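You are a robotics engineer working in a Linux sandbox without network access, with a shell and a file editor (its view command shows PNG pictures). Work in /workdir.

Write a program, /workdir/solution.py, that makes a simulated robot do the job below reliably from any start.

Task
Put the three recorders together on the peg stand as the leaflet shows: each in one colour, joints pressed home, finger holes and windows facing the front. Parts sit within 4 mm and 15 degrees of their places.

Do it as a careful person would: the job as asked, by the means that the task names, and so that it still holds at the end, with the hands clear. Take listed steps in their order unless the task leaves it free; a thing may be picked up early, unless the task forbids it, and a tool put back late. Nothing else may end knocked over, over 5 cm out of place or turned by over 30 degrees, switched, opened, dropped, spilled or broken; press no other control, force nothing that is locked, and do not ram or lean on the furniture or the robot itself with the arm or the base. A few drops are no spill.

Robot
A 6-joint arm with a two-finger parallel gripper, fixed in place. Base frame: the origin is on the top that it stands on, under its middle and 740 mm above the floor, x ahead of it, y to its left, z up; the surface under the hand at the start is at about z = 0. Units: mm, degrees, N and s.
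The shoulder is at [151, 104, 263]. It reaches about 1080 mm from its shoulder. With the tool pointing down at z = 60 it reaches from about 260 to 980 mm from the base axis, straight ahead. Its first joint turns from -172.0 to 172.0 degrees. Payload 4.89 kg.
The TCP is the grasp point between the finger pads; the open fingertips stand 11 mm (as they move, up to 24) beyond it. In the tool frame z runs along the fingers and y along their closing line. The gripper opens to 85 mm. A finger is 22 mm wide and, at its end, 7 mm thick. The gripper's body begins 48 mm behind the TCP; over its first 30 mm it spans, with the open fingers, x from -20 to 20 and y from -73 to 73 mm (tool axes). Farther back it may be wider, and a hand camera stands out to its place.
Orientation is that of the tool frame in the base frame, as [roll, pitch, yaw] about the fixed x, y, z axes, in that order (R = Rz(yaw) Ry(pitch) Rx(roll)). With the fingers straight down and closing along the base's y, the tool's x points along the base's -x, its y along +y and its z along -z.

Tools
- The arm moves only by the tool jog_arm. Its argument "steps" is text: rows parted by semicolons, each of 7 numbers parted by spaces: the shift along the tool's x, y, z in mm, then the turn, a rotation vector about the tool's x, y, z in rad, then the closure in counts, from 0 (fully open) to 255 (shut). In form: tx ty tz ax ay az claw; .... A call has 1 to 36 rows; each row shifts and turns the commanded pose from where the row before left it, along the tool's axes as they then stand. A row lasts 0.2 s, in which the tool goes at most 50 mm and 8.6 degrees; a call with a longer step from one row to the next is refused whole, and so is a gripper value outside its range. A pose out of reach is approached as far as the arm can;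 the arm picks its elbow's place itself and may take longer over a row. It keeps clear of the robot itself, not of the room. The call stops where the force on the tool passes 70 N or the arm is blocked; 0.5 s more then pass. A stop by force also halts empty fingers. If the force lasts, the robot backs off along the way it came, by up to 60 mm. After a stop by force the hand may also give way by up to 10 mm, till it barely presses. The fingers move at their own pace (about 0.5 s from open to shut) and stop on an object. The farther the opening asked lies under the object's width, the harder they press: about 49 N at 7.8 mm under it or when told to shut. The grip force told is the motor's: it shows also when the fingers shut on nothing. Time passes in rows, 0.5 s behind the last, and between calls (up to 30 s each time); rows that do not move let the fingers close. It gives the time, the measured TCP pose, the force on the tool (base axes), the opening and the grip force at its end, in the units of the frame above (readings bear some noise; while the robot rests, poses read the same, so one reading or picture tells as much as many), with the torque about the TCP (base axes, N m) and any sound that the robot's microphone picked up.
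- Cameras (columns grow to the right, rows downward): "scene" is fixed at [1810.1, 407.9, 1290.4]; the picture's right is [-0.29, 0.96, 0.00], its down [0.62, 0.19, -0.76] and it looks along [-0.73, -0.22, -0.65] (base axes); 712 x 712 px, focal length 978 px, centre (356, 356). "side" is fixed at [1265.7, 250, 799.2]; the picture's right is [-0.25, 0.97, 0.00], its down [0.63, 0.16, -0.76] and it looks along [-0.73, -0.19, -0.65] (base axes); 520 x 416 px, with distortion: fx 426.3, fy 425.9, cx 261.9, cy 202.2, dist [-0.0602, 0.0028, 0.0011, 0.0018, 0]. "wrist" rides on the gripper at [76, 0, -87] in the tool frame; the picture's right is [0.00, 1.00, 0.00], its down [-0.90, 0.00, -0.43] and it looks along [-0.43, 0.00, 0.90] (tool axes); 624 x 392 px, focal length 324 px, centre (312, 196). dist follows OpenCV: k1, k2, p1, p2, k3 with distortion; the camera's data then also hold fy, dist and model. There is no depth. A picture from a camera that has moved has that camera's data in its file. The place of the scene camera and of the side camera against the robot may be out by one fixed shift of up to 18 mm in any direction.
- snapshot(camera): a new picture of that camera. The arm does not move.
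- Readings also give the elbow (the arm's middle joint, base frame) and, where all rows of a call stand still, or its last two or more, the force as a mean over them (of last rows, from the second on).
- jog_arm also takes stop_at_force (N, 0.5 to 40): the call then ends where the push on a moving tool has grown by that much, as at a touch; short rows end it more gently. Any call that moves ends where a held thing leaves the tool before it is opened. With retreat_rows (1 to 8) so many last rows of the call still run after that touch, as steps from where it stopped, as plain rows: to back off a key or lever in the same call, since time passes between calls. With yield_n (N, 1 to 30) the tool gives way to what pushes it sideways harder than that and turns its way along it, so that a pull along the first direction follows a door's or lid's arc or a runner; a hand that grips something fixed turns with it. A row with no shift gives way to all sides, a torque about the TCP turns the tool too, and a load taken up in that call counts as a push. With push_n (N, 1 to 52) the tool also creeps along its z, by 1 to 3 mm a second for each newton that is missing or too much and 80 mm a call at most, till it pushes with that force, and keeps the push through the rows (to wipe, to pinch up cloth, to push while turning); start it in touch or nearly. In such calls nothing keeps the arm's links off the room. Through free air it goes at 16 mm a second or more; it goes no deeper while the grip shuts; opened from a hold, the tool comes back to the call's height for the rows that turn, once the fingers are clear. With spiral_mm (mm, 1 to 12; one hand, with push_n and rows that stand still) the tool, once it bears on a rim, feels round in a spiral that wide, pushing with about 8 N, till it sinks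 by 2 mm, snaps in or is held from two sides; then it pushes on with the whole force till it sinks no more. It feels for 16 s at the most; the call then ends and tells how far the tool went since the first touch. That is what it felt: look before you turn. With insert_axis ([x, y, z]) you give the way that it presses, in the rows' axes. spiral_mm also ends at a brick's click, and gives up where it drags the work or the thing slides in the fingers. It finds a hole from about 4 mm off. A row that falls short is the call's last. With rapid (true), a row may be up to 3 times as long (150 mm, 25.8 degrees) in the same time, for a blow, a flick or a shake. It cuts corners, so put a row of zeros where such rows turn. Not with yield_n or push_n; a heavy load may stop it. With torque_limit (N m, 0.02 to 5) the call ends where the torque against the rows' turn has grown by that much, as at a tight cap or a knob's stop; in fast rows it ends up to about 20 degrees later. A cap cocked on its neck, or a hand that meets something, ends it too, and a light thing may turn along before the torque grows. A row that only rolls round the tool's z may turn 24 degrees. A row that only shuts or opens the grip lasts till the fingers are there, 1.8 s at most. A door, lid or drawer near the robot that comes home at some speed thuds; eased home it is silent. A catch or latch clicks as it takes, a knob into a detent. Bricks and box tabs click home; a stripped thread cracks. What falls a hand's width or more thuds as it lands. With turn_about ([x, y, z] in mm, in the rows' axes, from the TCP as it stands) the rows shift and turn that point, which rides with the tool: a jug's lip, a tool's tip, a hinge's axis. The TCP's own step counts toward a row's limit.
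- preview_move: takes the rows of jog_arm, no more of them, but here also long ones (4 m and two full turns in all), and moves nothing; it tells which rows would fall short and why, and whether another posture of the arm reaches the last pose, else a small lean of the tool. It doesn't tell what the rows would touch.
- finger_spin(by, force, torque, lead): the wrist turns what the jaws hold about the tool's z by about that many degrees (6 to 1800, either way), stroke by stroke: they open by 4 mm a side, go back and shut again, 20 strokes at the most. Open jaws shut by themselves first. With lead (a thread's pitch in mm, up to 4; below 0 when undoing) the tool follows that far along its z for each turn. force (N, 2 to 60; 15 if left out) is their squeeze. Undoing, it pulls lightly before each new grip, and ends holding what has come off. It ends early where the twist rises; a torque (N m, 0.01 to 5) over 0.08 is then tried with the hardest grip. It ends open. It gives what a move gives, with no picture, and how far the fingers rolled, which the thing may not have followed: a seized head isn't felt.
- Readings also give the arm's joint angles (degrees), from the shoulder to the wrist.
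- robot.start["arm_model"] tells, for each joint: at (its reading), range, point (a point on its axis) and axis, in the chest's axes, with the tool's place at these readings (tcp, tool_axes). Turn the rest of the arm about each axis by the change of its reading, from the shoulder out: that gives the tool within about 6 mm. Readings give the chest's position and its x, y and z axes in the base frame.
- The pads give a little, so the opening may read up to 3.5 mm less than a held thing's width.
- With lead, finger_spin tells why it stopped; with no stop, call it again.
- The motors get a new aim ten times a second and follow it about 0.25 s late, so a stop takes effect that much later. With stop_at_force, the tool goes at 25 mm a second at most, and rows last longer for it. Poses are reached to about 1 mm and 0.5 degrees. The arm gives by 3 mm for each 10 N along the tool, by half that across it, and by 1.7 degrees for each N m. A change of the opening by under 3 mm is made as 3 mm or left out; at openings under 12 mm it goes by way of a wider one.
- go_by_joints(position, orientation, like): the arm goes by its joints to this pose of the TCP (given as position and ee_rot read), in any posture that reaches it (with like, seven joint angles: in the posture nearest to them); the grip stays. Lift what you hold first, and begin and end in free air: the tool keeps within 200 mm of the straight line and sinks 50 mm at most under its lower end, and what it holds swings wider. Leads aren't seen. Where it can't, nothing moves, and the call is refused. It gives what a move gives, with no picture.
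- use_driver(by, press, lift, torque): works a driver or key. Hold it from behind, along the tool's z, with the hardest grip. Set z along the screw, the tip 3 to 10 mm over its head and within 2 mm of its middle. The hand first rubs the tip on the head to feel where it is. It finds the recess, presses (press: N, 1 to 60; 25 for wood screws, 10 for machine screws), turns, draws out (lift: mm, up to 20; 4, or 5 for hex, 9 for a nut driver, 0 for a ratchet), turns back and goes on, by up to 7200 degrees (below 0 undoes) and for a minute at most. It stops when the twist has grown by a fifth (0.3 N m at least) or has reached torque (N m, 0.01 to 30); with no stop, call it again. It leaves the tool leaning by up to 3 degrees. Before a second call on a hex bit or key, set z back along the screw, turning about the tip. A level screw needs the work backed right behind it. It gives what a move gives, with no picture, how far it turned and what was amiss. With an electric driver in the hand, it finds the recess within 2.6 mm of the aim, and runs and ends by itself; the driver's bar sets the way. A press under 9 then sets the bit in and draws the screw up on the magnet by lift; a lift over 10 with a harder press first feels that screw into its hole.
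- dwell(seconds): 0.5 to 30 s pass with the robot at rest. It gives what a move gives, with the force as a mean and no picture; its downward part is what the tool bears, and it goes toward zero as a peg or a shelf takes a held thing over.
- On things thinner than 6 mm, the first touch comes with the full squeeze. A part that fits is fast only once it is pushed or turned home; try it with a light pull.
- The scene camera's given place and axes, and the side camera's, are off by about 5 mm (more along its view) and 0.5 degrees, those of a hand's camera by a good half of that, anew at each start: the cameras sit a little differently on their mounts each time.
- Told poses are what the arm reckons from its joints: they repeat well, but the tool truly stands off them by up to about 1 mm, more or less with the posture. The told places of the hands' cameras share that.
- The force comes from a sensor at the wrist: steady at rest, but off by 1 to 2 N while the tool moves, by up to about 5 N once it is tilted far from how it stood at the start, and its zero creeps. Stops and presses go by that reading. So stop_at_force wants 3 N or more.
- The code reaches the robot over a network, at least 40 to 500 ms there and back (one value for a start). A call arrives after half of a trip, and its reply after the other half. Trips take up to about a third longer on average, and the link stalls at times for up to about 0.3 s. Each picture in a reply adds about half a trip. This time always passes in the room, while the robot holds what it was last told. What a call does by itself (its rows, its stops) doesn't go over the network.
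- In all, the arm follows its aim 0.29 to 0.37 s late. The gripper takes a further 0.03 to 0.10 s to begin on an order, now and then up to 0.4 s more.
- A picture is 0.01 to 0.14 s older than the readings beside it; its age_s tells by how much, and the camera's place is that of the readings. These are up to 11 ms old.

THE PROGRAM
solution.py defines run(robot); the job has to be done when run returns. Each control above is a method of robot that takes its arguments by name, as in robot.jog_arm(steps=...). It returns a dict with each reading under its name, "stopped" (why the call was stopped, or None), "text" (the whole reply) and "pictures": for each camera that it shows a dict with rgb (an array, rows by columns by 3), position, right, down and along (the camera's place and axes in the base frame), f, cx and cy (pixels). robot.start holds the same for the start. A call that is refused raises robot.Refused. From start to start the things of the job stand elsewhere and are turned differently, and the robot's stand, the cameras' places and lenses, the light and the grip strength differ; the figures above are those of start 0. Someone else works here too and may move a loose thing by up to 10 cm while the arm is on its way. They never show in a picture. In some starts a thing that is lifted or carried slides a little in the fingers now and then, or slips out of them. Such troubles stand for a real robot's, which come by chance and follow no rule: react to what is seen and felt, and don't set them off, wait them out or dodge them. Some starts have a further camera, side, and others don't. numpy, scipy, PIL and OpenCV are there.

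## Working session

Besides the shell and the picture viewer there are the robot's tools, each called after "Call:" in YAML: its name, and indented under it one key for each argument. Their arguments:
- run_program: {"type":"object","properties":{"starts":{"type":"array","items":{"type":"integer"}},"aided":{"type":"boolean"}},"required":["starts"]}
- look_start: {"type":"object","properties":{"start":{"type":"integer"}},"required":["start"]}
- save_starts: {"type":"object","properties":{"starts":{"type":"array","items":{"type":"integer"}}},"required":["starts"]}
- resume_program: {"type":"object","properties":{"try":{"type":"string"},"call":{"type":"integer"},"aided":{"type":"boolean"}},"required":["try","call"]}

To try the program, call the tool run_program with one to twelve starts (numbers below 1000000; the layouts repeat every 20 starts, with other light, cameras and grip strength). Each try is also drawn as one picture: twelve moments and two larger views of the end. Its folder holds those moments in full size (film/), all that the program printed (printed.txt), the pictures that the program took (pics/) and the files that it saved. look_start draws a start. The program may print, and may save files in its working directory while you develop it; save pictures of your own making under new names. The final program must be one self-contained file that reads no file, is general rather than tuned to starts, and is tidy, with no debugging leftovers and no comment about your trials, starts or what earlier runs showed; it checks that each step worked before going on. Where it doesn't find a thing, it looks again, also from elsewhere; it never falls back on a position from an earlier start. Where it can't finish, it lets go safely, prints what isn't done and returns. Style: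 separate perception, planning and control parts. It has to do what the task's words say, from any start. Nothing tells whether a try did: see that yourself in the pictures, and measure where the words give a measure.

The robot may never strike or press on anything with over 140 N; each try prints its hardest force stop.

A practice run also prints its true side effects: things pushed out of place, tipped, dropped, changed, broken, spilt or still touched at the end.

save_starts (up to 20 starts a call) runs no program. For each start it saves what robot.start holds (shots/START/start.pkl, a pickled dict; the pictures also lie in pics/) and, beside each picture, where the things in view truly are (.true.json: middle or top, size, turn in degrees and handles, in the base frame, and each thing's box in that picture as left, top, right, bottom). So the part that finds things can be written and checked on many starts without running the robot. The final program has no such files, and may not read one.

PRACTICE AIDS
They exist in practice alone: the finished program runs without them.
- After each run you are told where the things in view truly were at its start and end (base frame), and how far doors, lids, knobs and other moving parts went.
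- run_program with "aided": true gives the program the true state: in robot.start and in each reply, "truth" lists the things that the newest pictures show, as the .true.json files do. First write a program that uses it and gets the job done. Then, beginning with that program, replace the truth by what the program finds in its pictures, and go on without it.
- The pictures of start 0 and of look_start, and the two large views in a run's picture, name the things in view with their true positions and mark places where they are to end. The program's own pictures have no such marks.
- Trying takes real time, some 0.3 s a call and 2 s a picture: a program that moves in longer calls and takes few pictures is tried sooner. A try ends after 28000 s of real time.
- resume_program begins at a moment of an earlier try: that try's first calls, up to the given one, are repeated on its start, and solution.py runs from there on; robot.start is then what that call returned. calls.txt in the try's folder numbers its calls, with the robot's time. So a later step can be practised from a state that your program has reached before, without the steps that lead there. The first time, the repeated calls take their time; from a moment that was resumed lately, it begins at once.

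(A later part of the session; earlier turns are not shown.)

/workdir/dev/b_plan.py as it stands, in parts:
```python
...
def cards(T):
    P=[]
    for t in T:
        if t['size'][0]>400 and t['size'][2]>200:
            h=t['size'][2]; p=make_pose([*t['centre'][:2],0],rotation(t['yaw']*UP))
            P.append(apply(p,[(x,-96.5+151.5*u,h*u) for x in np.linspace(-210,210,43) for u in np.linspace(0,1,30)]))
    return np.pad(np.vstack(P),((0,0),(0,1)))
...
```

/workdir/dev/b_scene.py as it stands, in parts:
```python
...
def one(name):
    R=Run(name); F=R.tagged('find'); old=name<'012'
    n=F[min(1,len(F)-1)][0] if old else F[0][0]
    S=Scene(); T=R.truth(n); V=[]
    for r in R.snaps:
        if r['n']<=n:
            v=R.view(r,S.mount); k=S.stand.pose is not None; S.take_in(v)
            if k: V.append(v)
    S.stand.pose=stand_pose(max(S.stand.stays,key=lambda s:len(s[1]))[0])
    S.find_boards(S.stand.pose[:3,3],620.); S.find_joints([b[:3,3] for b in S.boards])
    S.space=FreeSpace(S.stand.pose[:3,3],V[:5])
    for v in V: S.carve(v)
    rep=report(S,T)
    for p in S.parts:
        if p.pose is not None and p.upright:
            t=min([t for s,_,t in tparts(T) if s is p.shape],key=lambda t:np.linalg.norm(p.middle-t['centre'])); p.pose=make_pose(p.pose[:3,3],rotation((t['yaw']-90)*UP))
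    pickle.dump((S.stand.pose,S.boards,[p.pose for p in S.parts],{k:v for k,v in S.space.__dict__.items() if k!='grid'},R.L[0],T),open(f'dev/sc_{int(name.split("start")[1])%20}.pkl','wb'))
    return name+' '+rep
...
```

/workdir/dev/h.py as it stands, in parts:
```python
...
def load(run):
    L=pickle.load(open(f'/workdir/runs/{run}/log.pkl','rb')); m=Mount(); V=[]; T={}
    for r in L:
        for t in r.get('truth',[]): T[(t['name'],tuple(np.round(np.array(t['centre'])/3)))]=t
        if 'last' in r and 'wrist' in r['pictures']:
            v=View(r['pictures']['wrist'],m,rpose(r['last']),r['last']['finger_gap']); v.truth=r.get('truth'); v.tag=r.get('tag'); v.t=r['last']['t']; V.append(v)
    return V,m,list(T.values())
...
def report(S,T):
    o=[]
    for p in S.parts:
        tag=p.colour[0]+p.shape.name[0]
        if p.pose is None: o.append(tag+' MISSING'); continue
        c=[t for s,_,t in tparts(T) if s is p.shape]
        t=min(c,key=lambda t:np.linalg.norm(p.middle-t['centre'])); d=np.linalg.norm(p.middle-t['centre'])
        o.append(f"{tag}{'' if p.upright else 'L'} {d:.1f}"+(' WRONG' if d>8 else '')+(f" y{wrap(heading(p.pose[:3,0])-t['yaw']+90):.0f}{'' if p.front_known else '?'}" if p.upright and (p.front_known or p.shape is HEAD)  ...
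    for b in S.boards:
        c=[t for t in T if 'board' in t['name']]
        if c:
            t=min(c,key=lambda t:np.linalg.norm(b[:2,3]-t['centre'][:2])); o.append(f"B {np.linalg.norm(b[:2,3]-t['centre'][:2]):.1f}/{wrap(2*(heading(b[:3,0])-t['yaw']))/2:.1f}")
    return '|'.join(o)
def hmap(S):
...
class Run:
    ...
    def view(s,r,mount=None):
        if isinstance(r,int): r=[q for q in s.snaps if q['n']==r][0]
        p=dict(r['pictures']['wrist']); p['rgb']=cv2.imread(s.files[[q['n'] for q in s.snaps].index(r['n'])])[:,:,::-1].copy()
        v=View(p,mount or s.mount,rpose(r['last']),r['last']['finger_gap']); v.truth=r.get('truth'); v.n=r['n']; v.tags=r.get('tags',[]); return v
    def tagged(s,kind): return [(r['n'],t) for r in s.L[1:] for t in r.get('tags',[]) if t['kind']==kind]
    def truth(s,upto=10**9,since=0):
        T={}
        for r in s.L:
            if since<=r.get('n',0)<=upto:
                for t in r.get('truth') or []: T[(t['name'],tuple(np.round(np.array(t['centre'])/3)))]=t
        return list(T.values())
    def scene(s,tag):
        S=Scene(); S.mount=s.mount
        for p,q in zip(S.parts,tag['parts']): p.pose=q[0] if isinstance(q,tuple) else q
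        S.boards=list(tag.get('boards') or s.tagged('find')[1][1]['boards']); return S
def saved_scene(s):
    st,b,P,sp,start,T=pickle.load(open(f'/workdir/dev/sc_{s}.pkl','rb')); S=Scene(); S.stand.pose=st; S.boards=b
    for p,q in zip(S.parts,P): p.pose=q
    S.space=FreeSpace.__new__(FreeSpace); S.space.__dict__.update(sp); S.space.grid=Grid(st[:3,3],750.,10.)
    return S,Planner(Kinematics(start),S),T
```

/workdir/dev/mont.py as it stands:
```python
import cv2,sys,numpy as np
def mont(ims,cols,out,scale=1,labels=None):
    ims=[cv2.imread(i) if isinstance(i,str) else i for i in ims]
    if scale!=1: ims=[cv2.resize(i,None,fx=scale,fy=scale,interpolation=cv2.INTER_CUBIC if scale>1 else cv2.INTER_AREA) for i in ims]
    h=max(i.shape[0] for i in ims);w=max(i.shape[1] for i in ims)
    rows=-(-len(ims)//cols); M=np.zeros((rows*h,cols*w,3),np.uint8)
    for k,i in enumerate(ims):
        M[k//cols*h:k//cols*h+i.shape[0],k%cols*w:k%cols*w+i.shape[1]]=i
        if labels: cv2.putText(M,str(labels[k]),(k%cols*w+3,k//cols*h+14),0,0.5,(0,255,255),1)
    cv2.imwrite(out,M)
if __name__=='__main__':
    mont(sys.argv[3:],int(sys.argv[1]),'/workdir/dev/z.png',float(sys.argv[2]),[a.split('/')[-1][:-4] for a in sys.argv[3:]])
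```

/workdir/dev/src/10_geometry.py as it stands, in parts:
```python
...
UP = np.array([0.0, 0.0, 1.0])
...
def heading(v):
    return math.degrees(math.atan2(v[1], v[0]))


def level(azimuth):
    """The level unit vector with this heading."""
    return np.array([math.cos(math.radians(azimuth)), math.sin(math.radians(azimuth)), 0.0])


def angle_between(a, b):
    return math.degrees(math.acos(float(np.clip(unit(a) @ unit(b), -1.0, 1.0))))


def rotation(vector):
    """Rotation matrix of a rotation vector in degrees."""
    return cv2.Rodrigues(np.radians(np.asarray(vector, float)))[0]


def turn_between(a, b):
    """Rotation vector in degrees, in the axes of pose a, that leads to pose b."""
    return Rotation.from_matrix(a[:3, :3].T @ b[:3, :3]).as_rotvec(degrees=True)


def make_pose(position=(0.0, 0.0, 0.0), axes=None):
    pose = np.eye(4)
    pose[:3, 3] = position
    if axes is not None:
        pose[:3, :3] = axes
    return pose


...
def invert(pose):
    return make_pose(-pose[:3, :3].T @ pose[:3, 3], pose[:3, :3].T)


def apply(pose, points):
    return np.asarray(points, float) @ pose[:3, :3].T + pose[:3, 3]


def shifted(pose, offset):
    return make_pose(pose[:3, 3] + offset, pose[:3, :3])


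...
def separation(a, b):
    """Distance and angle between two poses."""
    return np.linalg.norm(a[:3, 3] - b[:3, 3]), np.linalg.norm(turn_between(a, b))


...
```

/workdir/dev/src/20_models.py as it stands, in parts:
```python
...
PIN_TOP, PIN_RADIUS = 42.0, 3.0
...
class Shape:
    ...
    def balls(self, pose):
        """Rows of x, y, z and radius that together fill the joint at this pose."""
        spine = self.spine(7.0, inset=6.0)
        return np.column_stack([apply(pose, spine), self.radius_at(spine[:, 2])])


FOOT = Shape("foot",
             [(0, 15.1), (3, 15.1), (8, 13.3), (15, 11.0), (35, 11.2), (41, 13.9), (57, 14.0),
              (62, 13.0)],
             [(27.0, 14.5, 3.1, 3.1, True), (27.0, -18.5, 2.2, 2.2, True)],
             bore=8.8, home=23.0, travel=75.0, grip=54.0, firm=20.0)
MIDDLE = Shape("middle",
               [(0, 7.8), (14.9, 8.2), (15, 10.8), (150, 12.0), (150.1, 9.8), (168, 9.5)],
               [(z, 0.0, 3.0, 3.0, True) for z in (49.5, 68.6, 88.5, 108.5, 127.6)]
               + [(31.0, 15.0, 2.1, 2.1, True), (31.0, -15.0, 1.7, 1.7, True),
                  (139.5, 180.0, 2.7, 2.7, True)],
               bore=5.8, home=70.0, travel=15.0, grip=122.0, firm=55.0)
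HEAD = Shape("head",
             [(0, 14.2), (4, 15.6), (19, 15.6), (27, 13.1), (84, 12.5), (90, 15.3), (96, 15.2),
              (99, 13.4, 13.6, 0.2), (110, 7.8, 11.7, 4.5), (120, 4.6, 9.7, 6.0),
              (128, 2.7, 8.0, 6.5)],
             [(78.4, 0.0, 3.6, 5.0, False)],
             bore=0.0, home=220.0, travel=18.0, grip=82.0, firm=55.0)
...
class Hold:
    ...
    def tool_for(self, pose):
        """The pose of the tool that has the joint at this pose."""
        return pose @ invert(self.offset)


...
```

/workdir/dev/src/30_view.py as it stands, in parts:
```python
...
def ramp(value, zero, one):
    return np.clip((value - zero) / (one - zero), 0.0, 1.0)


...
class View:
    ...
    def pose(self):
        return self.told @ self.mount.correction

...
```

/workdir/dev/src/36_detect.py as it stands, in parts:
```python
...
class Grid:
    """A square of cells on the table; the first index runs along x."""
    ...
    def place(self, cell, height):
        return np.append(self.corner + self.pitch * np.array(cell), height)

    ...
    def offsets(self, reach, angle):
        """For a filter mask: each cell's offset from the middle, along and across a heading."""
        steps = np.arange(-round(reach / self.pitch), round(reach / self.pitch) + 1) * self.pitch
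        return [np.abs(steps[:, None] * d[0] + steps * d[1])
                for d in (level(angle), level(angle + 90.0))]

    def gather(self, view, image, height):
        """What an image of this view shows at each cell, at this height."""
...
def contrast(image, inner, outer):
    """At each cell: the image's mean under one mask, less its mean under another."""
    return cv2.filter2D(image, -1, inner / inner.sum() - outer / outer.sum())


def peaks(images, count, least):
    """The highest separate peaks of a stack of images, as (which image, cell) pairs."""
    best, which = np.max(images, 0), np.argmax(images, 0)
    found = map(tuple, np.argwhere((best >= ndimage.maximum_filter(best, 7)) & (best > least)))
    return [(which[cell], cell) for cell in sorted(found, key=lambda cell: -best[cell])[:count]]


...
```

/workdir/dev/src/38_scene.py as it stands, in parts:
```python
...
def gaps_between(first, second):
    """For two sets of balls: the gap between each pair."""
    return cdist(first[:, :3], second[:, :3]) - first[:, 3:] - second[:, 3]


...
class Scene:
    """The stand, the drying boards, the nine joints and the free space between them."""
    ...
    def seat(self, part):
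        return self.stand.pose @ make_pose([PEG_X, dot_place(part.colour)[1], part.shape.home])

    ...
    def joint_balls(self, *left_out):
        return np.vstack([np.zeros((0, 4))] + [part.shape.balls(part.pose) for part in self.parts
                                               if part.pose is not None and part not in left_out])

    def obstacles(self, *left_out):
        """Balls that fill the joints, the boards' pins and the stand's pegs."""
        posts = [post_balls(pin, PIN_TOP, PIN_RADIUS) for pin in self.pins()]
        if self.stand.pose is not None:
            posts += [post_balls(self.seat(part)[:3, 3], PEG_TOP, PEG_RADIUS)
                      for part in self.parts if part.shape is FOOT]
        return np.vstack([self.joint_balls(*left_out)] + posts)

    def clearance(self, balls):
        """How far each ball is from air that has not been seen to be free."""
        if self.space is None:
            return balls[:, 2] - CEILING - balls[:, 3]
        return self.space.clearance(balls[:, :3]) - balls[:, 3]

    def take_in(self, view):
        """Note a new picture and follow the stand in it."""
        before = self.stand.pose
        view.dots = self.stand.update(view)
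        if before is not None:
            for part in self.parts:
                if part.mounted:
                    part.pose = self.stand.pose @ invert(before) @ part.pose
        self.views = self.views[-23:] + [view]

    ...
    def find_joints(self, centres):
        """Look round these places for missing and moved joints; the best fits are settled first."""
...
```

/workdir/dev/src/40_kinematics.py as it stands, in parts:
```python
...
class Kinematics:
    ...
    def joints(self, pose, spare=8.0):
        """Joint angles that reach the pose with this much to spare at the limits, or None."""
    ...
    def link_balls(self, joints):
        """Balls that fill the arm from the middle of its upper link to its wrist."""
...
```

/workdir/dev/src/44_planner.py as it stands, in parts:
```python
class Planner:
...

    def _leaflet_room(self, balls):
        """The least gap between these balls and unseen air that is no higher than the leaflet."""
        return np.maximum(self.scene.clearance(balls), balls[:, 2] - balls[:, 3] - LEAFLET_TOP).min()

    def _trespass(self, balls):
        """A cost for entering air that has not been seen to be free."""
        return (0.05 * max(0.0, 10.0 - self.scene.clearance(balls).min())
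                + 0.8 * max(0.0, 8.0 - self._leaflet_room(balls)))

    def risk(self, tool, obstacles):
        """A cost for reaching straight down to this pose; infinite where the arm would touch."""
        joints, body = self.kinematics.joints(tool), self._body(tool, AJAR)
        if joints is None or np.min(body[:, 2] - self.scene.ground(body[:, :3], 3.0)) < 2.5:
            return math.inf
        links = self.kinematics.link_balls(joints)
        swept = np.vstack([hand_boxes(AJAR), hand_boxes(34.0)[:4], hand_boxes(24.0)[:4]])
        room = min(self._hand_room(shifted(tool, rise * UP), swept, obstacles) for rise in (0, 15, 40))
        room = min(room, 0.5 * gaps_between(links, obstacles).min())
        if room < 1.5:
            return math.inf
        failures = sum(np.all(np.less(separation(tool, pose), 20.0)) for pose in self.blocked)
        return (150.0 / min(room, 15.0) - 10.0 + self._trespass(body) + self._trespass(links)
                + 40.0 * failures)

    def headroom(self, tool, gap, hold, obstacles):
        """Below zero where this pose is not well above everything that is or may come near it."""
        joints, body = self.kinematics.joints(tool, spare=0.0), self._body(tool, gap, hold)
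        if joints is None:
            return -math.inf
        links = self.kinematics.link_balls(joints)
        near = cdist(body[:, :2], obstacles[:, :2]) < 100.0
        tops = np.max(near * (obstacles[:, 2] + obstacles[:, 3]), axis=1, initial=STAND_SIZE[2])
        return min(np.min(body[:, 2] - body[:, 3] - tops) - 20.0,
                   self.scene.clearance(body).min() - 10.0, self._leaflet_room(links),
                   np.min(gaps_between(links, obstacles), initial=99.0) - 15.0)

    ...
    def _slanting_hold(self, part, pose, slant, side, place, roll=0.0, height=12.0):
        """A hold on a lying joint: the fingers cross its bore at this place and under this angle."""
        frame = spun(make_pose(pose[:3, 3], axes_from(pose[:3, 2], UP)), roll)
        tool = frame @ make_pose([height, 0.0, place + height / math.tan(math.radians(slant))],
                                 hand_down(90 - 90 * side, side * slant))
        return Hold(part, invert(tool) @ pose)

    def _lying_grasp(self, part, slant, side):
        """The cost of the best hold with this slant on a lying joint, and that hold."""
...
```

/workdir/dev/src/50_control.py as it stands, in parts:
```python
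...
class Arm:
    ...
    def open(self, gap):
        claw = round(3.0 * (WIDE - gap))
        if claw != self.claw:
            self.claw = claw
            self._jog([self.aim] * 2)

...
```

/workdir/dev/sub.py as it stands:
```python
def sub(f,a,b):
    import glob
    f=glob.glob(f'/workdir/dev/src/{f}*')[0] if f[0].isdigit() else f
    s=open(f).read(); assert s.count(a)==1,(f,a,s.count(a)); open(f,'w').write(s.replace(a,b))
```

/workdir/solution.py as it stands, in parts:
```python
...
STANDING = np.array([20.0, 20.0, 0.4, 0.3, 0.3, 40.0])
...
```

```bash
cd /workdir && export OMP_NUM_THREADS=1 OPENBLAS_NUM_THREADS=1; cat > dev/a.py <<'E'
exec(open('/workdir/dev/b_plan.py').read().split('def one')[0])
def one(s):
    S,P,T=saved_scene(s); C=cards(T); o={}
    L=[p for p in S.parts if p.pose is not None and not p.upright]
    for sh in (None,FOOT,MIDDLE,HEAD):
        for p in S.parts:
            if p.shape is sh and p not in L: p.pose=S.seat(p)
        for p in L:
            g=[(P._lying_grasp(p,sl,sd)[0],sl) for sl in (35,45,55,70,90,115) for sd in (1,-1)]
            a=min(g); b=min(x for x in g if x[1]<=55)
            o.setdefault(p.colour,[]).append(f'{a[0]:.0f}@{a[1]} ({b[0]:.0f})')
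    return f'{s} {o}'
if __name__=='__main__':
    import multiprocessing as mp; cv2.setNumThreads(1)
    for l in mp.Pool(2).imap(one,[1,2,3,4,5,7,8,9,10,11,12,14]): print(l)
    S,P,T=saved_scene(10); C=cards(T); p=S.parts[8]; print(P.kinematics.tool,P.kinematics.side,P.kinematics.wrist,p.pose[:3,3],p.pose[:3,2])
    for q in S.parts[:6]: q.pose=S.seat(q)
    for sl in (35,45,55,70,90,115):
      for sd in (1,-1):
        for roll in (0,15,-15):
            t=P._slanting_hold(p,p.pose,sl,sd,70,roll,15).tool_for(p.pose); q=P.kinematics.joints(t,-50)
            if sd==1 and q is not None: print(sl,sd,roll,q.round(),round(q[1]-.75*q[0]+49),P.kinematics.joints(shifted(t,120*UP)) is not None,round(P.risk(t,S.obstacles(p)),0),gaps_between(P.kinematics.link_balls(q),C).min().round())
E
python dev/a.py
```

```text
1 {'ivory': ['14@90 (inf)', '14@90 (inf)', '14@90 (inf)', '13@70 (14)']}
2 {'ivory': ['14@70 (inf)', '12@70 (15)', '16@55 (16)', '16@55 (16)'], 'blue': ['15@90 (32)', '15@90 (32)', '15@90 (32)', '15@90 (32)']}
3 {'ivory': ['7@70 (8)', '7@70 (8)', '42@115 (inf)', 'inf@35 (inf)']}
4 {'ivory': ['14@90 (62)', '14@90 (62)', '14@90 (62)', '14@90 (54)']}
5 {'ivory': ['48@90 (inf)', '27@115 (inf)', '27@115 (inf)', '14@90 (inf)']}
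7 {'ivory': ['9@70 (9)', '9@70 (9)', '27@115 (inf)', '38@115 (inf)']}
8 {'red': ['17@90 (82)', '15@55 (15)', '14@90 (15)', '14@90 (15)']}
9 {'red': ['18@70 (18)', '8@45 (8)', '8@45 (8)', '8@45 (8)'], 'ivory': ['7@70 (12)', '7@70 (12)', '7@70 (12)', '7@70 (13)']}
10 {'ivory': ['7@90 (inf)', '7@90 (inf)', '1@45 (1)', '1@45 (1)'], 'blue': ['63@115 (inf)', '63@115 (inf)', '63@115 (inf)', '63@115 (inf)']}
11 {'ivory': ['10@70 (13)', '10@70 (13)', '10@70 (13)', '9@55 (9)']}
12 {'red': ['0@45 (0)', '0@45 (0)', '0@45 (0)', '0@45 (0)']}
14 {'blue': ['27@90 (60)', '18@90 (60)', '12@90 (12)', '12@70 (12)']}
242.01959000000002 133.95157 100.05324999999993 [ 308.23 -179.2    16.51] [-0.2   0.98 -0.01]
35 1 0 [  -9.   83.  158.  267.  140. -124.] 138 False inf 105.0
35 1 15 [  -5.   68.  157.  235.  146. -120.] 120 False inf 98.0
35 1 -15 [ -15.   98.  156.  -64.  132. -126.] 158 False inf 88.0
45 1 0 [ -19.   80.  162.  270.  128. -131.] 143 False inf 88.0
45 1 15 [ -13.   59.  160.  229.  136. -125.] 117 False inf 83.0
55 1 0 [ -30.   75.  166.  266.  116. -138.] 146 False inf 68.0
55 1 15 [ -20.   48.  161.  218.  127. -130.] 112 False inf 69.0
70 1 0 [ -44.   54.  169.  240.  101. -148.] 136 False inf 54.0
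70 1 15 [ -31.   31.  160.  195.  115. -136.] 103 False inf 47.0
90 1 0 [ -56.   19.  164.  183.   90. -158.] 111 False inf 19.0
90 1 15 [ -43.   18.  154.  164.  102. -144.] 99 True inf 22.0
90 1 -15 [ -76.   38.  173.  212.   75. -178.] 144 False inf 53.0
115 1 0 [ -64.   16.  149.  142.   84. -167.] 113 True 52.0 -23.0
115 1 15 [ -54.   19.  143.  134.   92. -152.] 109 True inf 26.0
115 1 -15 [-76.  16. 155. 146.  75. 176.] 122 False inf -31.0
```

```bash
cd /workdir && cat dev/x_prev.py; cat runs/012_start2/printed.txt | cut -c1-260 | head -30; python - <<'E'
import pickle
s=pickle.load(open('/workdir/shots/10/start.pkl','rb'))
print(s['arm_model']['range'])
for i in range(20):
    s=pickle.load(open(f'/workdir/shots/{i}/start.pkl','rb')); print(i,s['position'],s['joint angles'][0],end='; ')
E
```

```text
def run(robot):
    import pickle
    K=Kinematics(robot.start); a0=Arm(robot).pose; out=[]
    for z in (400,150):
      for q1 in range(-130,71,10):
        a=a0; rows=[]; Q=[]
        for r in (130,160,190,220,250,290,330,380,440,520,640):
            p=make_pose(K.around(q1,r,z)+K.side*level(q1+90),hand_down(q1+180)); q=K.joints(p,-8)
            if q is None: continue
            rows.append(' '.join(f'{v:.5f}' for v in np.r_[(invert(a)@p)[:3,3],np.radians(turn_between(a,p))])+' 0'); a=p; Q.append((r,q))
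        try: t=robot.preview_move(steps=';'.join(rows))
        except robot.Refused as e: t={'text':'REF'+str(e)}
        out.append((z,q1,Q,t))
    pickle.dump(out,open('prev.pkl','wb'))
[[-170.0, 170.0], [-95.0, 112.0], [0.0, 0.0], [2.0, 164.0], [-66.0, 273.0], [-170.0, 170.0], [-175.0, 175.0]]
0 [535.6, -237.1, 334.9] -41.1; 1 [383.5, -200.7, 356.5] -52.4; 2 [341.6, -383.6, 335.6] -70.1; 3 [640.3, 3.9, 355.1] -12.9; 4 [518.7, -170.5, 271.9] -36.3; 5 [589.6, -24.9, 348.5] -17.3; 6 [465.8, 271.3, 299.1] 17.8; 7 [565.3, 385.8, 353.2] 25.2; 8 [457.1, 305.5, 325.4] 22.1; 9 [546.7, 422.2, 353.1] 28.9; 10 [135.6, -609.2, 357.2] -95.6; 11 [460.7, -9.2, 265.4] -20.8; 12 [412.2, 265.8, 314.4] 19.4; 13 [542.6, 430.1, 352.6] 29.8; 14 [565.1, -179.8, 358.0] -34.0; 15 [437.8, -321.1, 338.7] -56.0; 16 [127.7, -451.6, 284.9] -98.6; 17 [530.7, -24.5, 264.6] -19.5; 18 [408.0, -141.7, 349.5] -43.0; 19 [575.7, 362.4, 352.9] 22.8; 
```

```bash
cd /workdir && python - <<'E'
import pickle,numpy as np
for z,q1,Q,t in pickle.load(open('runs/012_start2/prev.pkl','rb')):
    if q1 in (-60,-30,0,30): print(z,q1,[(r,*q.round()[[1,2,3]].astype(int).tolist()) for r,q in Q[:5]],'\n   ',t['text'][:420].replace('\n',' '))
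E
```

```text
400 -60 [(130, -53, 125, 71), (160, -49, 124, 75), (190, -44, 123, 79), (220, -39, 122, 83), (250, -35, 120, 86)] 
    every row is in reach
400 -30 [(130, -53, 125, 71), (160, -49, 124, 75), (190, -44, 123, 79), (220, -39, 122, 83), (250, -35, 120, 86)] 
    every row is in reach
400 0 [(130, -53, 125, 71), (160, -49, 124, 75), (190, -44, 123, 79), (220, -39, 122, 83), (250, -35, 120, 86)] 
    every row is in reach
400 30 [(130, -53, 125, 71), (160, -49, 124, 75), (190, -44, 123, 79), (220, -39, 122, 83), (250, -35, 120, 86)] 
    would fall short: row 1, 2, 3, 11 (row 1: the arm can't take that pose from this posture; short by 224.0 mm and 11.0 degrees; another posture of the arm reaches the last pose)
150 -60 [(130, -54, 162, 108), (160, -42, 160, 118), (190, -32, 158, 126), (220, -24, 156, 131), (250, -18, 152, 135)] 
    would fall short: row 1, 2, 3 (row 1: the arm would meet the robot's body; short by 70.0 mm and 11.0 degrees; another posture of the arm reaches the last pose)
150 -30 [(130, -54, 162, 108), (160, -42, 160, 118), (190, -32, 158, 126), (220, -24, 156, 131), (250, -18, 152, 135)] 
    would fall short: row 1, 2, 3, 4 (row 1: the arm would meet the robot's body; short by 112.0 mm and 7.0 degrees; another posture of the arm reaches the last pose)
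150 0 [(130, -54, 162, 108), (160, -42, 160, 118), (190, -32, 158, 126), (220, -24, 156, 131), (250, -18, 152, 135)] 
    would fall short: row 1, 2, 3, 4 (row 1: the arm would meet the robot's body; short by 235.0 mm and 0.0 degrees; another posture of the arm reaches the last pose)
150 30 [(130, -54, 162, 108), (160, -42, 160, 118), (190, -32, 158, 126), (220, -24, 156, 131), (250, -18, 152, 135)] 
    would fall short: row 1, 2, 3, 4, 5, 6, 7, 8, 9, 10, 11 (row 1: the arm would meet the robot's body; short by 340.0 mm and 16.0 degrees; another posture of the arm reaches the last pose)
```

```bash
cd /workdir && export OMP_NUM_THREADS=1 OPENBLAS_NUM_THREADS=1 && cat > dev/a.py <<'E'
exec(open('/workdir/dev/h.py').read())
ims=[];lab=[]
for name in ('011_start10','011_start4','011_start7','011_start12','011_start9'):
    R=Run(name); n=R.tagged('find')[0][0]; V=[r for r in R.snaps if r['n']<=n][-10:-4]
    for r in V: ims.append(R.view(r).rgb[:,:,::-1]); lab.append(f"{name} {r['n']}")
mont(ims,6,'dev/z.png',0.45,lab)
E
python dev/a.py
```

```text
(no output)
```

View /workdir/dev/z.png

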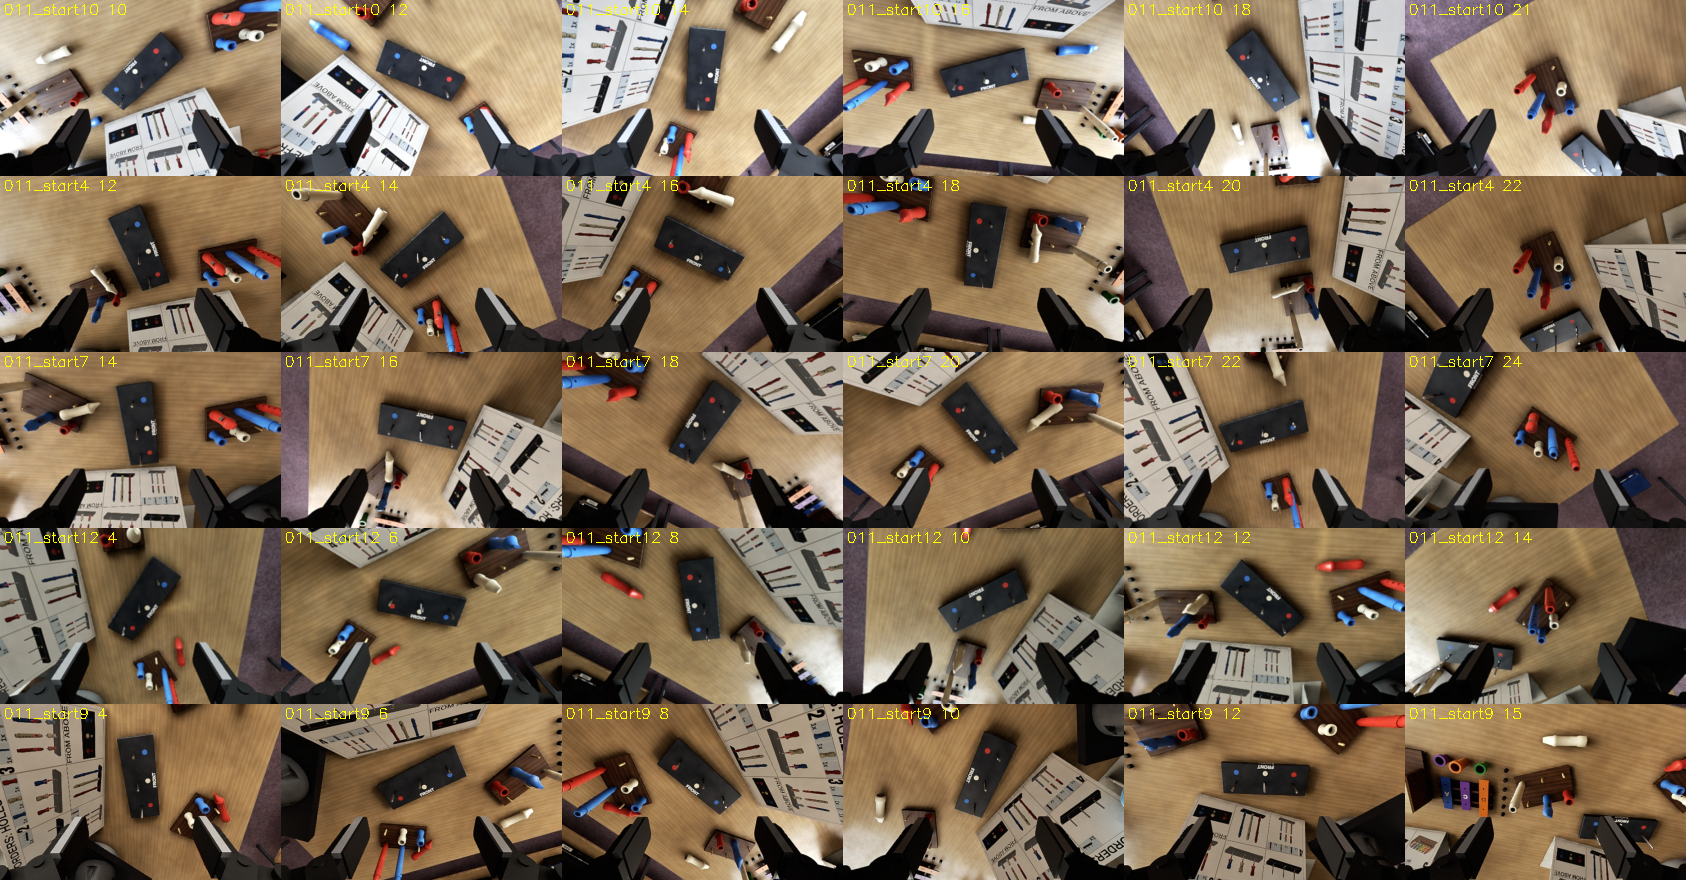

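```bash
cd /workdir && cat > dev/e.py <<'E'
import sys; sys.path.insert(0,'/workdir/dev')
from sub import sub
sub('20','LEAFLET_TOP = 270.0\n','')
sub('20','PIN_TOP, PIN_RADIUS = 42.0, 3.0\n','''PIN_TOP, PIN_RADIUS = 42.0, 3.0
# The leaflet is a card that leans back. Its frame lies in the middle of its lower edge.
LEAFLET_WIDTH, LEAFLET_RISE = 420.0, np.array([-152.0, 0.0, 265.0])
''')
sub('20','''def finger_tip(gap):''','''def leaflet_points(rows, columns):
    """A grid of points on the leaflet, from its lower edge to its upper one."""
    across = np.linspace(-0.5, 0.5, columns)[:, None] * [0.0, LEAFLET_WIDTH, 0.0]
    return np.linspace(0.0, 1.0, rows)[:, None, None] * LEAFLET_RISE + across


def finger_tip(gap):''')
sub('30','''        * ramp(light, 160, 125),
''','''        * ramp(light, 160, 125),
        "paper": ramp(b - np.percentile(b, 80), -0.1, -0.17) * ramp(np.abs(a - 0.08), 0.3, 0.2)
        * ramp(light, 55, 80),
''')
sub('36','''def joint_colours(view):''','''def propose_leaflets(views, grid):
    rises = np.outer([0.06, 0.2, 0.4, 0.6, 0.8], LEAFLET_RISE)
    shares = []
    for height in rises[:, 2]:
        votes = sum(grid.gather(view, np.dstack([view.tint["paper"] * view.open, view.open]), height)
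                    for view in views)
        shares.append(votes[..., 0] / (votes[..., 1] + 0.7))
    angles, fits = range(0, 360, 5), []
    for angle in angles:
        along, across = grid.offsets(290.0, angle, 40.0)
        before = (along < 20.0) & (across < LEAFLET_WIDTH / 2)
        fit = -cv2.filter2D(shares[0], -1, before / before.sum())
        for share, rise, weight in zip(shares, rises, (0.6, 0.2, 0.2, 0.2, 0.2)):
            along, across = grid.offsets(290.0, angle, rise[0])
            beyond = np.where(along < 10.0, across - LEAFLET_WIDTH / 2, math.inf)
            fit += weight * contrast(share, beyond < 0.0, (beyond > 5.0) & (beyond < 45.0))
        fits.append(fit)
    return [make_pose(grid.place(cell, 0.0), rotation(angles[which] * UP))
            for which, cell in peaks(fits, 3, 0.3)]


def joint_colours(view):''')
sub('36','''    def offsets(self, reach, angle):
        """For a filter mask: each cell's offset from the middle, along and across a heading."""
        steps = np.arange(-round(reach / self.pitch), round(reach / self.pitch) + 1) * self.pitch
        return [np.abs(steps[:, None] * d[0] + steps * d[1])
                for d in (level(angle), level(angle + 90.0))]
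''','''    def offsets(self, reach, angle, ahead=0.0):
        """For a filter mask: how far each cell lies from a point, along and across a heading."""
        steps = np.arange(-round(reach / self.pitch), round(reach / self.pitch) + 1) * self.pitch
        return [np.abs(steps[:, None] * way[0] + steps * way[1] - shift)
                for way, shift in ((level(angle), ahead), (level(angle + 90.0), 0.0))]
''')
sub('38','''        self.boards = []
        self.space''','''        self.boards = []
        self.leaflet = None
        self.space''')
sub('38','''    def fit_loose(self''','''    def find_leaflet(self):
        guesses = propose_leaflets(self.views, Grid(self.stand.pose[:3, 3], 600.0, 10.0))
        best = 0.3
        for guess in guesses:
            facing = guess[:3, :3] @ np.cross([0.0, 1.0, 0.0], LEAFLET_RISE)
            views = [view for view in self.views
                     if angle_between(view.position - guess[:3, 3], facing) < 80.0]
            pose, score = fit_outline(leaflet_points(2, 2), "paper", guess, views, STANDING,
                                      reaches=(20, 10, 5, 3), others=self.joint_balls())
            if score > best:
                best, self.leaflet = score, pose

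    def fit_loose(self''')
E
python dev/e.py; export OMP_NUM_THREADS=1 OPENBLAS_NUM_THREADS=1; cat > dev/b_leaf.py <<'E'
exec(open('/workdir/dev/h.py').read())
_f=fit_outline; SC=[]
def fit_outline(*a,**k):
    r=_f(*a,**k); SC.append((a[2],*r)); return r
def one(name):
    R=Run(name); F=R.tagged('find'); o=name
    for n in (F[0][0],):
        S=Scene(); T=R.truth(n,n-22)
        V=[r for r in R.snaps if r['n']<=n][:-5]
        for r in V: S.take_in(R.view(r,S.mount))
        SC.clear(); t0=time.time(); S.find_leaflet(); t=[t for t in T if t['name']=='leaflet'][-1]
        p=make_pose([*t['centre'][:2],0],rotation((t['yaw']-90)*UP))@make_pose([96.5,0,0])
        e=lambda q:f"{(invert(p)@q)[:2,3].round()}{turn_between(p,q)[2]:.0f}"
        o+=f' {time.time()-t0:.1f}s '+' | '.join(f'{e(g)}->{e(q)} s{s:.2f}' for g,q,s in SC)
    return o
if __name__=='__main__':
    import multiprocessing as mp; cv2.setNumThreads(1)
    for l in mp.Pool(2).imap(one,[a.split('/')[-1] for a in sys.argv[1:]]): print(l)
E
python dev/b_leaf.py runs/01[01]*
```

```text
010_start0 0.9s [-4.  1.]-0->[-1. -0.]-1 s0.79 | [ -18. -113.]-20->[ -23. -108.]-19 s0.10 | [ 668. -219.]-30->[ 667. -216.]-29 s0.09
011_start1 0.7s [ 1. -1.]1->[-1. -1.]0 s0.91 | [  -6. -172.]-34->[ -11. -177.]-34 s0.07 | [-133.  246.]71->[-140.  243.]76 s0.20
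011_start10 0.5s [-9. -9.]-3->[-1. -1.]-0 s0.82 | [-141. -242.]-68->[-140. -240.]-69 s0.05 | [ -60. -226.]-33->[ -62. -228.]-34 s0.06
011_start11 0.9s [ 3. -2.]0->[-2. -1.]-0 s0.84 | [ -62. -235.]-55->[ -63. -240.]-58 s0.13
011_start12 0.5s [ -8. -65.]-5->[ -3. -44.]0 s0.43 | [ -22. -145.]-15->[ -13. -137.]-5 s0.16 | [ -96. -279.]-45->[-105. -285.]-46 s0.07
011_start14 0.8s [ -3. -85.]-7->[ -2. -68.]-0 s0.52 | [ 7. -1.]-2->[-1. -2.]0 s0.81 | [-126. -220.]-77->[-118. -218.]-77 s0.11
011_start2 0.5s [-0.  4.]1->[0. 1.]-0 s0.90 | [  8. 145.]31->[ 12. 141.]31 s0.08 | [-116. -248.]-69->[-130. -247.]-72 s0.15
011_start3 0.7s [ -6. -69.]-7->[ -4. -71.]-0 s0.42 | [ -74. -211.]-72->[ -74. -212.]-75 s0.09 | [-145. -216.]-82->[-139. -217.]-88 s0.19
011_start4 0.5s [0. 5.]0->[-1.  2.]1 s0.67 | [-100.  215.]85->[-104.  213.]88 s0.21 | [-160.  215.]85->[-169.  215.]88 s0.27
011_start5 0.5s [ 8. -1.]-0->[ 0. -1.]-0 s0.69 | [ -12. -102.]-10->[-17. -98.]-11 s0.14 | [372. 293.]-20->[378. 320.]-21 s0.10
011_start7 0.7s [2. 7.]2->[0. 0.]0 s0.73 | [ -46. -225.]-48->[ -46. -223.]-48 s0.05 | [-119. -263.]-63->[-117. -267.]-63 s0.09
011_start8 0.5s [ -5. -63.]-7->[ -1. -65.]0 s0.44 | [ -14. -177.]-32->[ -21. -183.]-33 s0.07 | [-109. -239.]-67->[-110. -233.]-71 s0.07
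011_start9 0.5s [ 1. 12.]4->[ 0. -0.]1 s0.61 | [-420.  -41.]179->[-420.  -41.]179 s0.00 | [ -87. -246.]-56->[ -87. -247.]-57 s0.12
```

```bash
cd /workdir && cat > dev/e.py <<'E'
import sys; sys.path.insert(0,'/workdir/dev')
from sub import sub
s=open('/workdir/dev/src/38_scene.py').read()
a=s.index('    def find_leaflet'); b=s.index('    def fit_loose')
s=s[:a]+'''    def find_leaflet(self):
        """Fit the leaflet to the current pictures: first its lower edge, then its place along it."""
        def fit(guess):
            facing = guess[:3, :3] @ np.cross([0.0, 1.0, 0.0], LEAFLET_RISE)
            views = [view for view in self.views
                     if angle_between(view.position - guess[:3, 3], facing) < 80.0]
            return fit_outline(leaflet_points(2, 2), "paper", guess, views, STANDING,
                               reaches=(20, 10, 5, 3), others=self.joint_balls())

        best = 0.35
        for guess in propose_leaflets(self.views, Grid(self.stand.pose[:3, 3], 600.0, 10.0)):
            rough, _ = fit(guess)
            for aside in (0.0, 35.0, -35.0, 70.0, -70.0):
                pose, score = fit(rough @ make_pose([0.0, aside, 0.0]))
                if score > best:
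                    best, self.leaflet = score, pose

'''+s[b:]
open('/workdir/dev/src/38_scene.py','w').write(s)
sub('36','peaks(fits, 3, 0.3)','peaks(fits, 2, 0.3)')
sub('38','''    def take_in(self, view):''','''    def leaflet_gap(self, balls):
        """The least gap between these balls and the leaflet, or the air where it may be."""
        if self.leaflet is None:
            return np.maximum(self.clearance(balls), balls[:, 2] - balls[:, 3] - LEAFLET_RISE[2]).min()
        local = apply(invert(self.leaflet), balls[:, :3])
        nearest = np.outer(ramp(local @ LEAFLET_RISE, 0.0, LEAFLET_RISE @ LEAFLET_RISE), LEAFLET_RISE)
        nearest[:, 1] = np.clip(local[:, 1], -LEAFLET_WIDTH / 2, LEAFLET_WIDTH / 2)
        return np.min(np.linalg.norm(local - nearest, axis=1) - balls[:, 3])

    def take_in(self, view):''')
s=open('/workdir/dev/src/44_planner.py').read()
a=s.index('    def _leaflet_room'); b=s.index('    def risk')
s=s[:a]+s[b:]
open('/workdir/dev/src/44_planner.py','w').write(s)
sub('44','''        room = min(room, 0.5 * gaps_between(links, obstacles).min())
''','''        room = min(room, 0.5 * gaps_between(links, obstacles).min(),
                   0.5 * self.scene.leaflet_gap(np.vstack([body, links])))
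''')
sub('44','''        return (150.0 / min(room, 15.0) - 10.0 + self._trespass(body) + self._trespass(links)
                + 40.0 * failures)
''','''        unseen = [max(0.0, 10.0 - self.scene.clearance(balls).min()) for balls in (body, links)]
        lowness = ramp(np.min(links[:, 2] - links[:, 3]), 200.0, 50.0)
        return (150.0 / min(room, 15.0) - 10.0 + 40.0 * failures
                + 0.4 * unseen[0] + (0.04 + 0.4 * lowness) * unseen[1])
''')
sub('44','''self._leaflet_room(links),
''','''
                   self.scene.leaflet_gap(np.vstack([body, links])) - 15.0,
''')
sub('44','- 10.0, \n','- 10.0,\n')
sub('/workdir/dev/b_scene.py','''S.find_joints([b[:3,3] for b in S.boards])
''','''S.find_joints([b[:3,3] for b in S.boards]); S.find_leaflet()
''')
sub('/workdir/dev/b_scene.py','pickle.dump((S.stand.pose,','pickle.dump((S.leaflet,S.stand.pose,')
sub('/workdir/dev/h.py',"st,b,P,sp,start,T=pickle.load(open(f'/workdir/dev/sc_{s}.pkl','rb')); S=Scene();","lf,st,b,P,sp,start,T=pickle.load(open(f'/workdir/dev/sc_{s}.pkl','rb')); S=Scene(); S.leaflet=lf;")
sub('/workdir/dev/h.py',"""    return '|'.join(o)""","""    t=[t for t in T if t['name']=='leaflet']
    if t and S.leaflet is not None:
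        p=make_pose([*t[-1]['centre'][:2],0],rotation((t[-1]['yaw']-90)*UP))@make_pose([96.5,0,0]); o.append('L %.0f/%.0f'%separation(p,S.leaflet))
    return '|'.join(o)""")
E
python dev/e.py; export OMP_NUM_THREADS=1 OPENBLAS_NUM_THREADS=1; time python dev/b_scene.py runs/01[01]*;  python dev/b_plan.py 0 1 2 3 4 5 7 8 9 10 11 12 14
```

```text
010_start0 rf 0.6 y1|if 0.2 y0|bf 0.9|rm 0.3 y-0|im 0.5 y2|bm 0.4 y0|rh 0.4 y2?|ih 0.4 y-2?|bh 1.0 y0|B 0.3/0.3|B 0.5/0.3|L 3/1
011_start1 rf 1.5|if 1.1 y1|bf 0.4|rm 1.0 y-0|im 1.0 y0|bm 1.3 y1|rh 1.0 y0|ihL 0.8|bh 1.0 y-2?|B 2.0/0.1|B 1.4/0.1|L 2/1
011_start10 rf 0.9|if 1.2|bf 1.1|rm 1.0|im 0.8|bm 0.9|rh 0.9 y10?|ihL 1.6|bhL 1.7|B 0.8/0.4|B 0.8/-0.3|L 3/0
011_start11 rf 0.3|if 0.5|bf 0.4|rm 0.4 y-1|im 0.6 y1|bm 0.2 y1|rh 0.6 y2?|ihL 0.8|bh 1.0 y2|B 0.3/0.3|B 1.0/0.4|L 3/1
011_start12 rf 1.7|if 1.5|bf 0.7|rm 1.0|im 1.0|bm 1.6|rhL 1.6|ih 2.0 y-4?|bh 2.1 y-4|B 0.8/-0.5|B 1.0/-0.2|L 3/1
011_start14 rf 0.7|if 0.7|bf 0.8|rm 0.5|im 1.2|bm 0.6 y-1|rh 1.1 y11?|ih 1.0 y-4?|bhL 1.1|B 1.5/0.2|B 1.5/-0.1|L 2/1
011_start2 rf 0.4|if 0.2|bf 0.2|rm 1.0|im 0.7|bm 0.7|rh 0.9 y2?|ihL 0.8|bhL 1.7|B 0.4/-0.0|B 0.2/-0.2|L 3/1
011_start3 rf 0.5|if 0.7 y1|bf 0.8|rm 0.8 y-1|im 0.7 y2|bm 0.7 y0|rh 1.2 y-0|ihL 1.2|bh 1.1 y-1|B 0.8/0.0|B 0.7/0.3|L 3/1
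011_start4 rf 0.7|if 0.2|bf 0.5|rm 0.8 y-1|im 0.9|bm 0.8|rh 0.9 y-1|ihL 0.7|bh 0.7 y-4?|B 0.7/0.0|B 0.3/-0.2|L 2/1
011_start5 rf 0.4|if 0.4|bf 0.7|rm 0.5|im 0.8 y1|bm 0.3 y-1|rh 0.5 y3?|ihL 0.6|bh 0.3 y0?|B 0.2/0.5|B 0.6/0.2|L 2/1
011_start7 rf 0.9|if 0.2|bf 0.7|rm 0.8|im 0.8|bm 0.2 y-1|rh 0.9 y-8?|ihL 1.1|bh 1.6 y9?|B 0.1/0.5|B 0.2/-0.4|L 3/0
011_start8 rf 0.3|if 0.8|bf 0.6|rm 0.3 y-1|im 0.8 y2|bm 0.8 y-0|rhL 0.6|ih 0.7 y-0?|bh 0.2 y-0|B 0.8/0.0|B 0.6/-0.4|L 2/1
011_start9 rf 1.8|if 1.2|bf 1.4|rm 1.8|im 0.7|bm MISSING|rhL 1.8|ihL 1.8|bh 0.8 y-4?|B 0.9/-0.0|B 0.4/0.1|L 1/0
== 0

== 1
  R ivory cost0 tcp14 tilt17 camz-0.3 roll0.0 room20 link84 un121/53 card251/169 LAY None 2s
== 2
  R ivory cost6 tcp105 tilt32 camz0.5 roll-0.0 room10 link97 un99/10 card278/258 stand [ 473. -232.] room66 link68 un129/71 card244/229 2s
  R blue cost9 tcp66 tilt36 camz0.6 roll0.0 room58 link138 un16/-31 card257/285 stand [623.  68.] room22 link33 un66/57 card347/248 1s
== 3
  if lean12 take 17 room6 link33 un154/70 card224/224
  R ivory head joint NONE
== 4
  rf lean36 take 4 room11 link107 un69/8 card86/155
  R ivory cost2 tcp26 tilt4 camz-0.1 roll0.0 room17 link98 un178/-7 card196/122 LAY [ 571. -235.] room79 link62 un196/65 card233/189 1s
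  R ivory cost0 tcp70 tilt45 camz0.7 roll-0.0 room134 link94 un61/16 card318/333 stand [ 627. -203.] room89 link80 un72/28 card272/162 0s
== 5
  R ivory cost11 tcp30 tilt20 camz-0.3 roll0.0 room10 link41 un49/-38 card282/82 stand [663.  54.] room92 link107 un39/9 card253/171 1s
== 7
  R ivory cost25 tcp28 tilt22 camz-0.4 roll-0.0 room5 link16 un102/-8 card186/57 LAY [ 711. -162.] room100 link78 un45/35 card343/134 2s
  R ivory cost0 tcp70 tilt45 camz0.7 roll-0.0 room58 link38 un148/95 card257/180 stand [ 647. -162.] room67 link61 un167/68 card209/123 0s
== 8
  R red cost2 tcp82 tilt3 camz0.1 roll0.0 room13 link94 un106/92 card318/239 stand [535. 158.] room20 link36 un122/2 card187/213 3s
== 9
  R red cost0 tcp102 tilt47 camz0.7 roll0.3 room18 link111 un85/16 card335/164 stand [646. -94.] room53 link52 un73/58 card338/221 2s
  R ivory cost3 tcp58 tilt0 camz-0.0 roll0.0 room41 link62 un71/-19 card317/130 stand [526.  -4.] room42 link27 un117/-27 card123/89 2s
== 10
  R ivory cost1 tcp66 tilt45 camz0.7 roll-0.0 room21 link81 un87/7 card263/210 stand [ 663. -216.] room115 link160 un88/56 card352/273 1s
  R blue head joint NONE
== 11
  R ivory cost0 tcp22 tilt17 camz-0.3 roll0.0 room16 link60 un153/64 card264/184 stand [533.  99.] room60 link29 un101/44 card228/188 1s
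== 12
  R red cost0 tcp70 tilt45 camz0.7 roll0.0 room45 link37 un185/78 card255/138 stand [ 629. -205.] room49 link83 un133/85 card336/222 0s
== 14
  R blue cost4 tcp34 tilt20 camz-0.3 roll0.0 room11 link25 un56/7 card161/75 stand [636. -44.] room75 link106 un45/18 card322/230 2s
real	1m18.054s
user	2m17.828s
sys	0m2.073s
```

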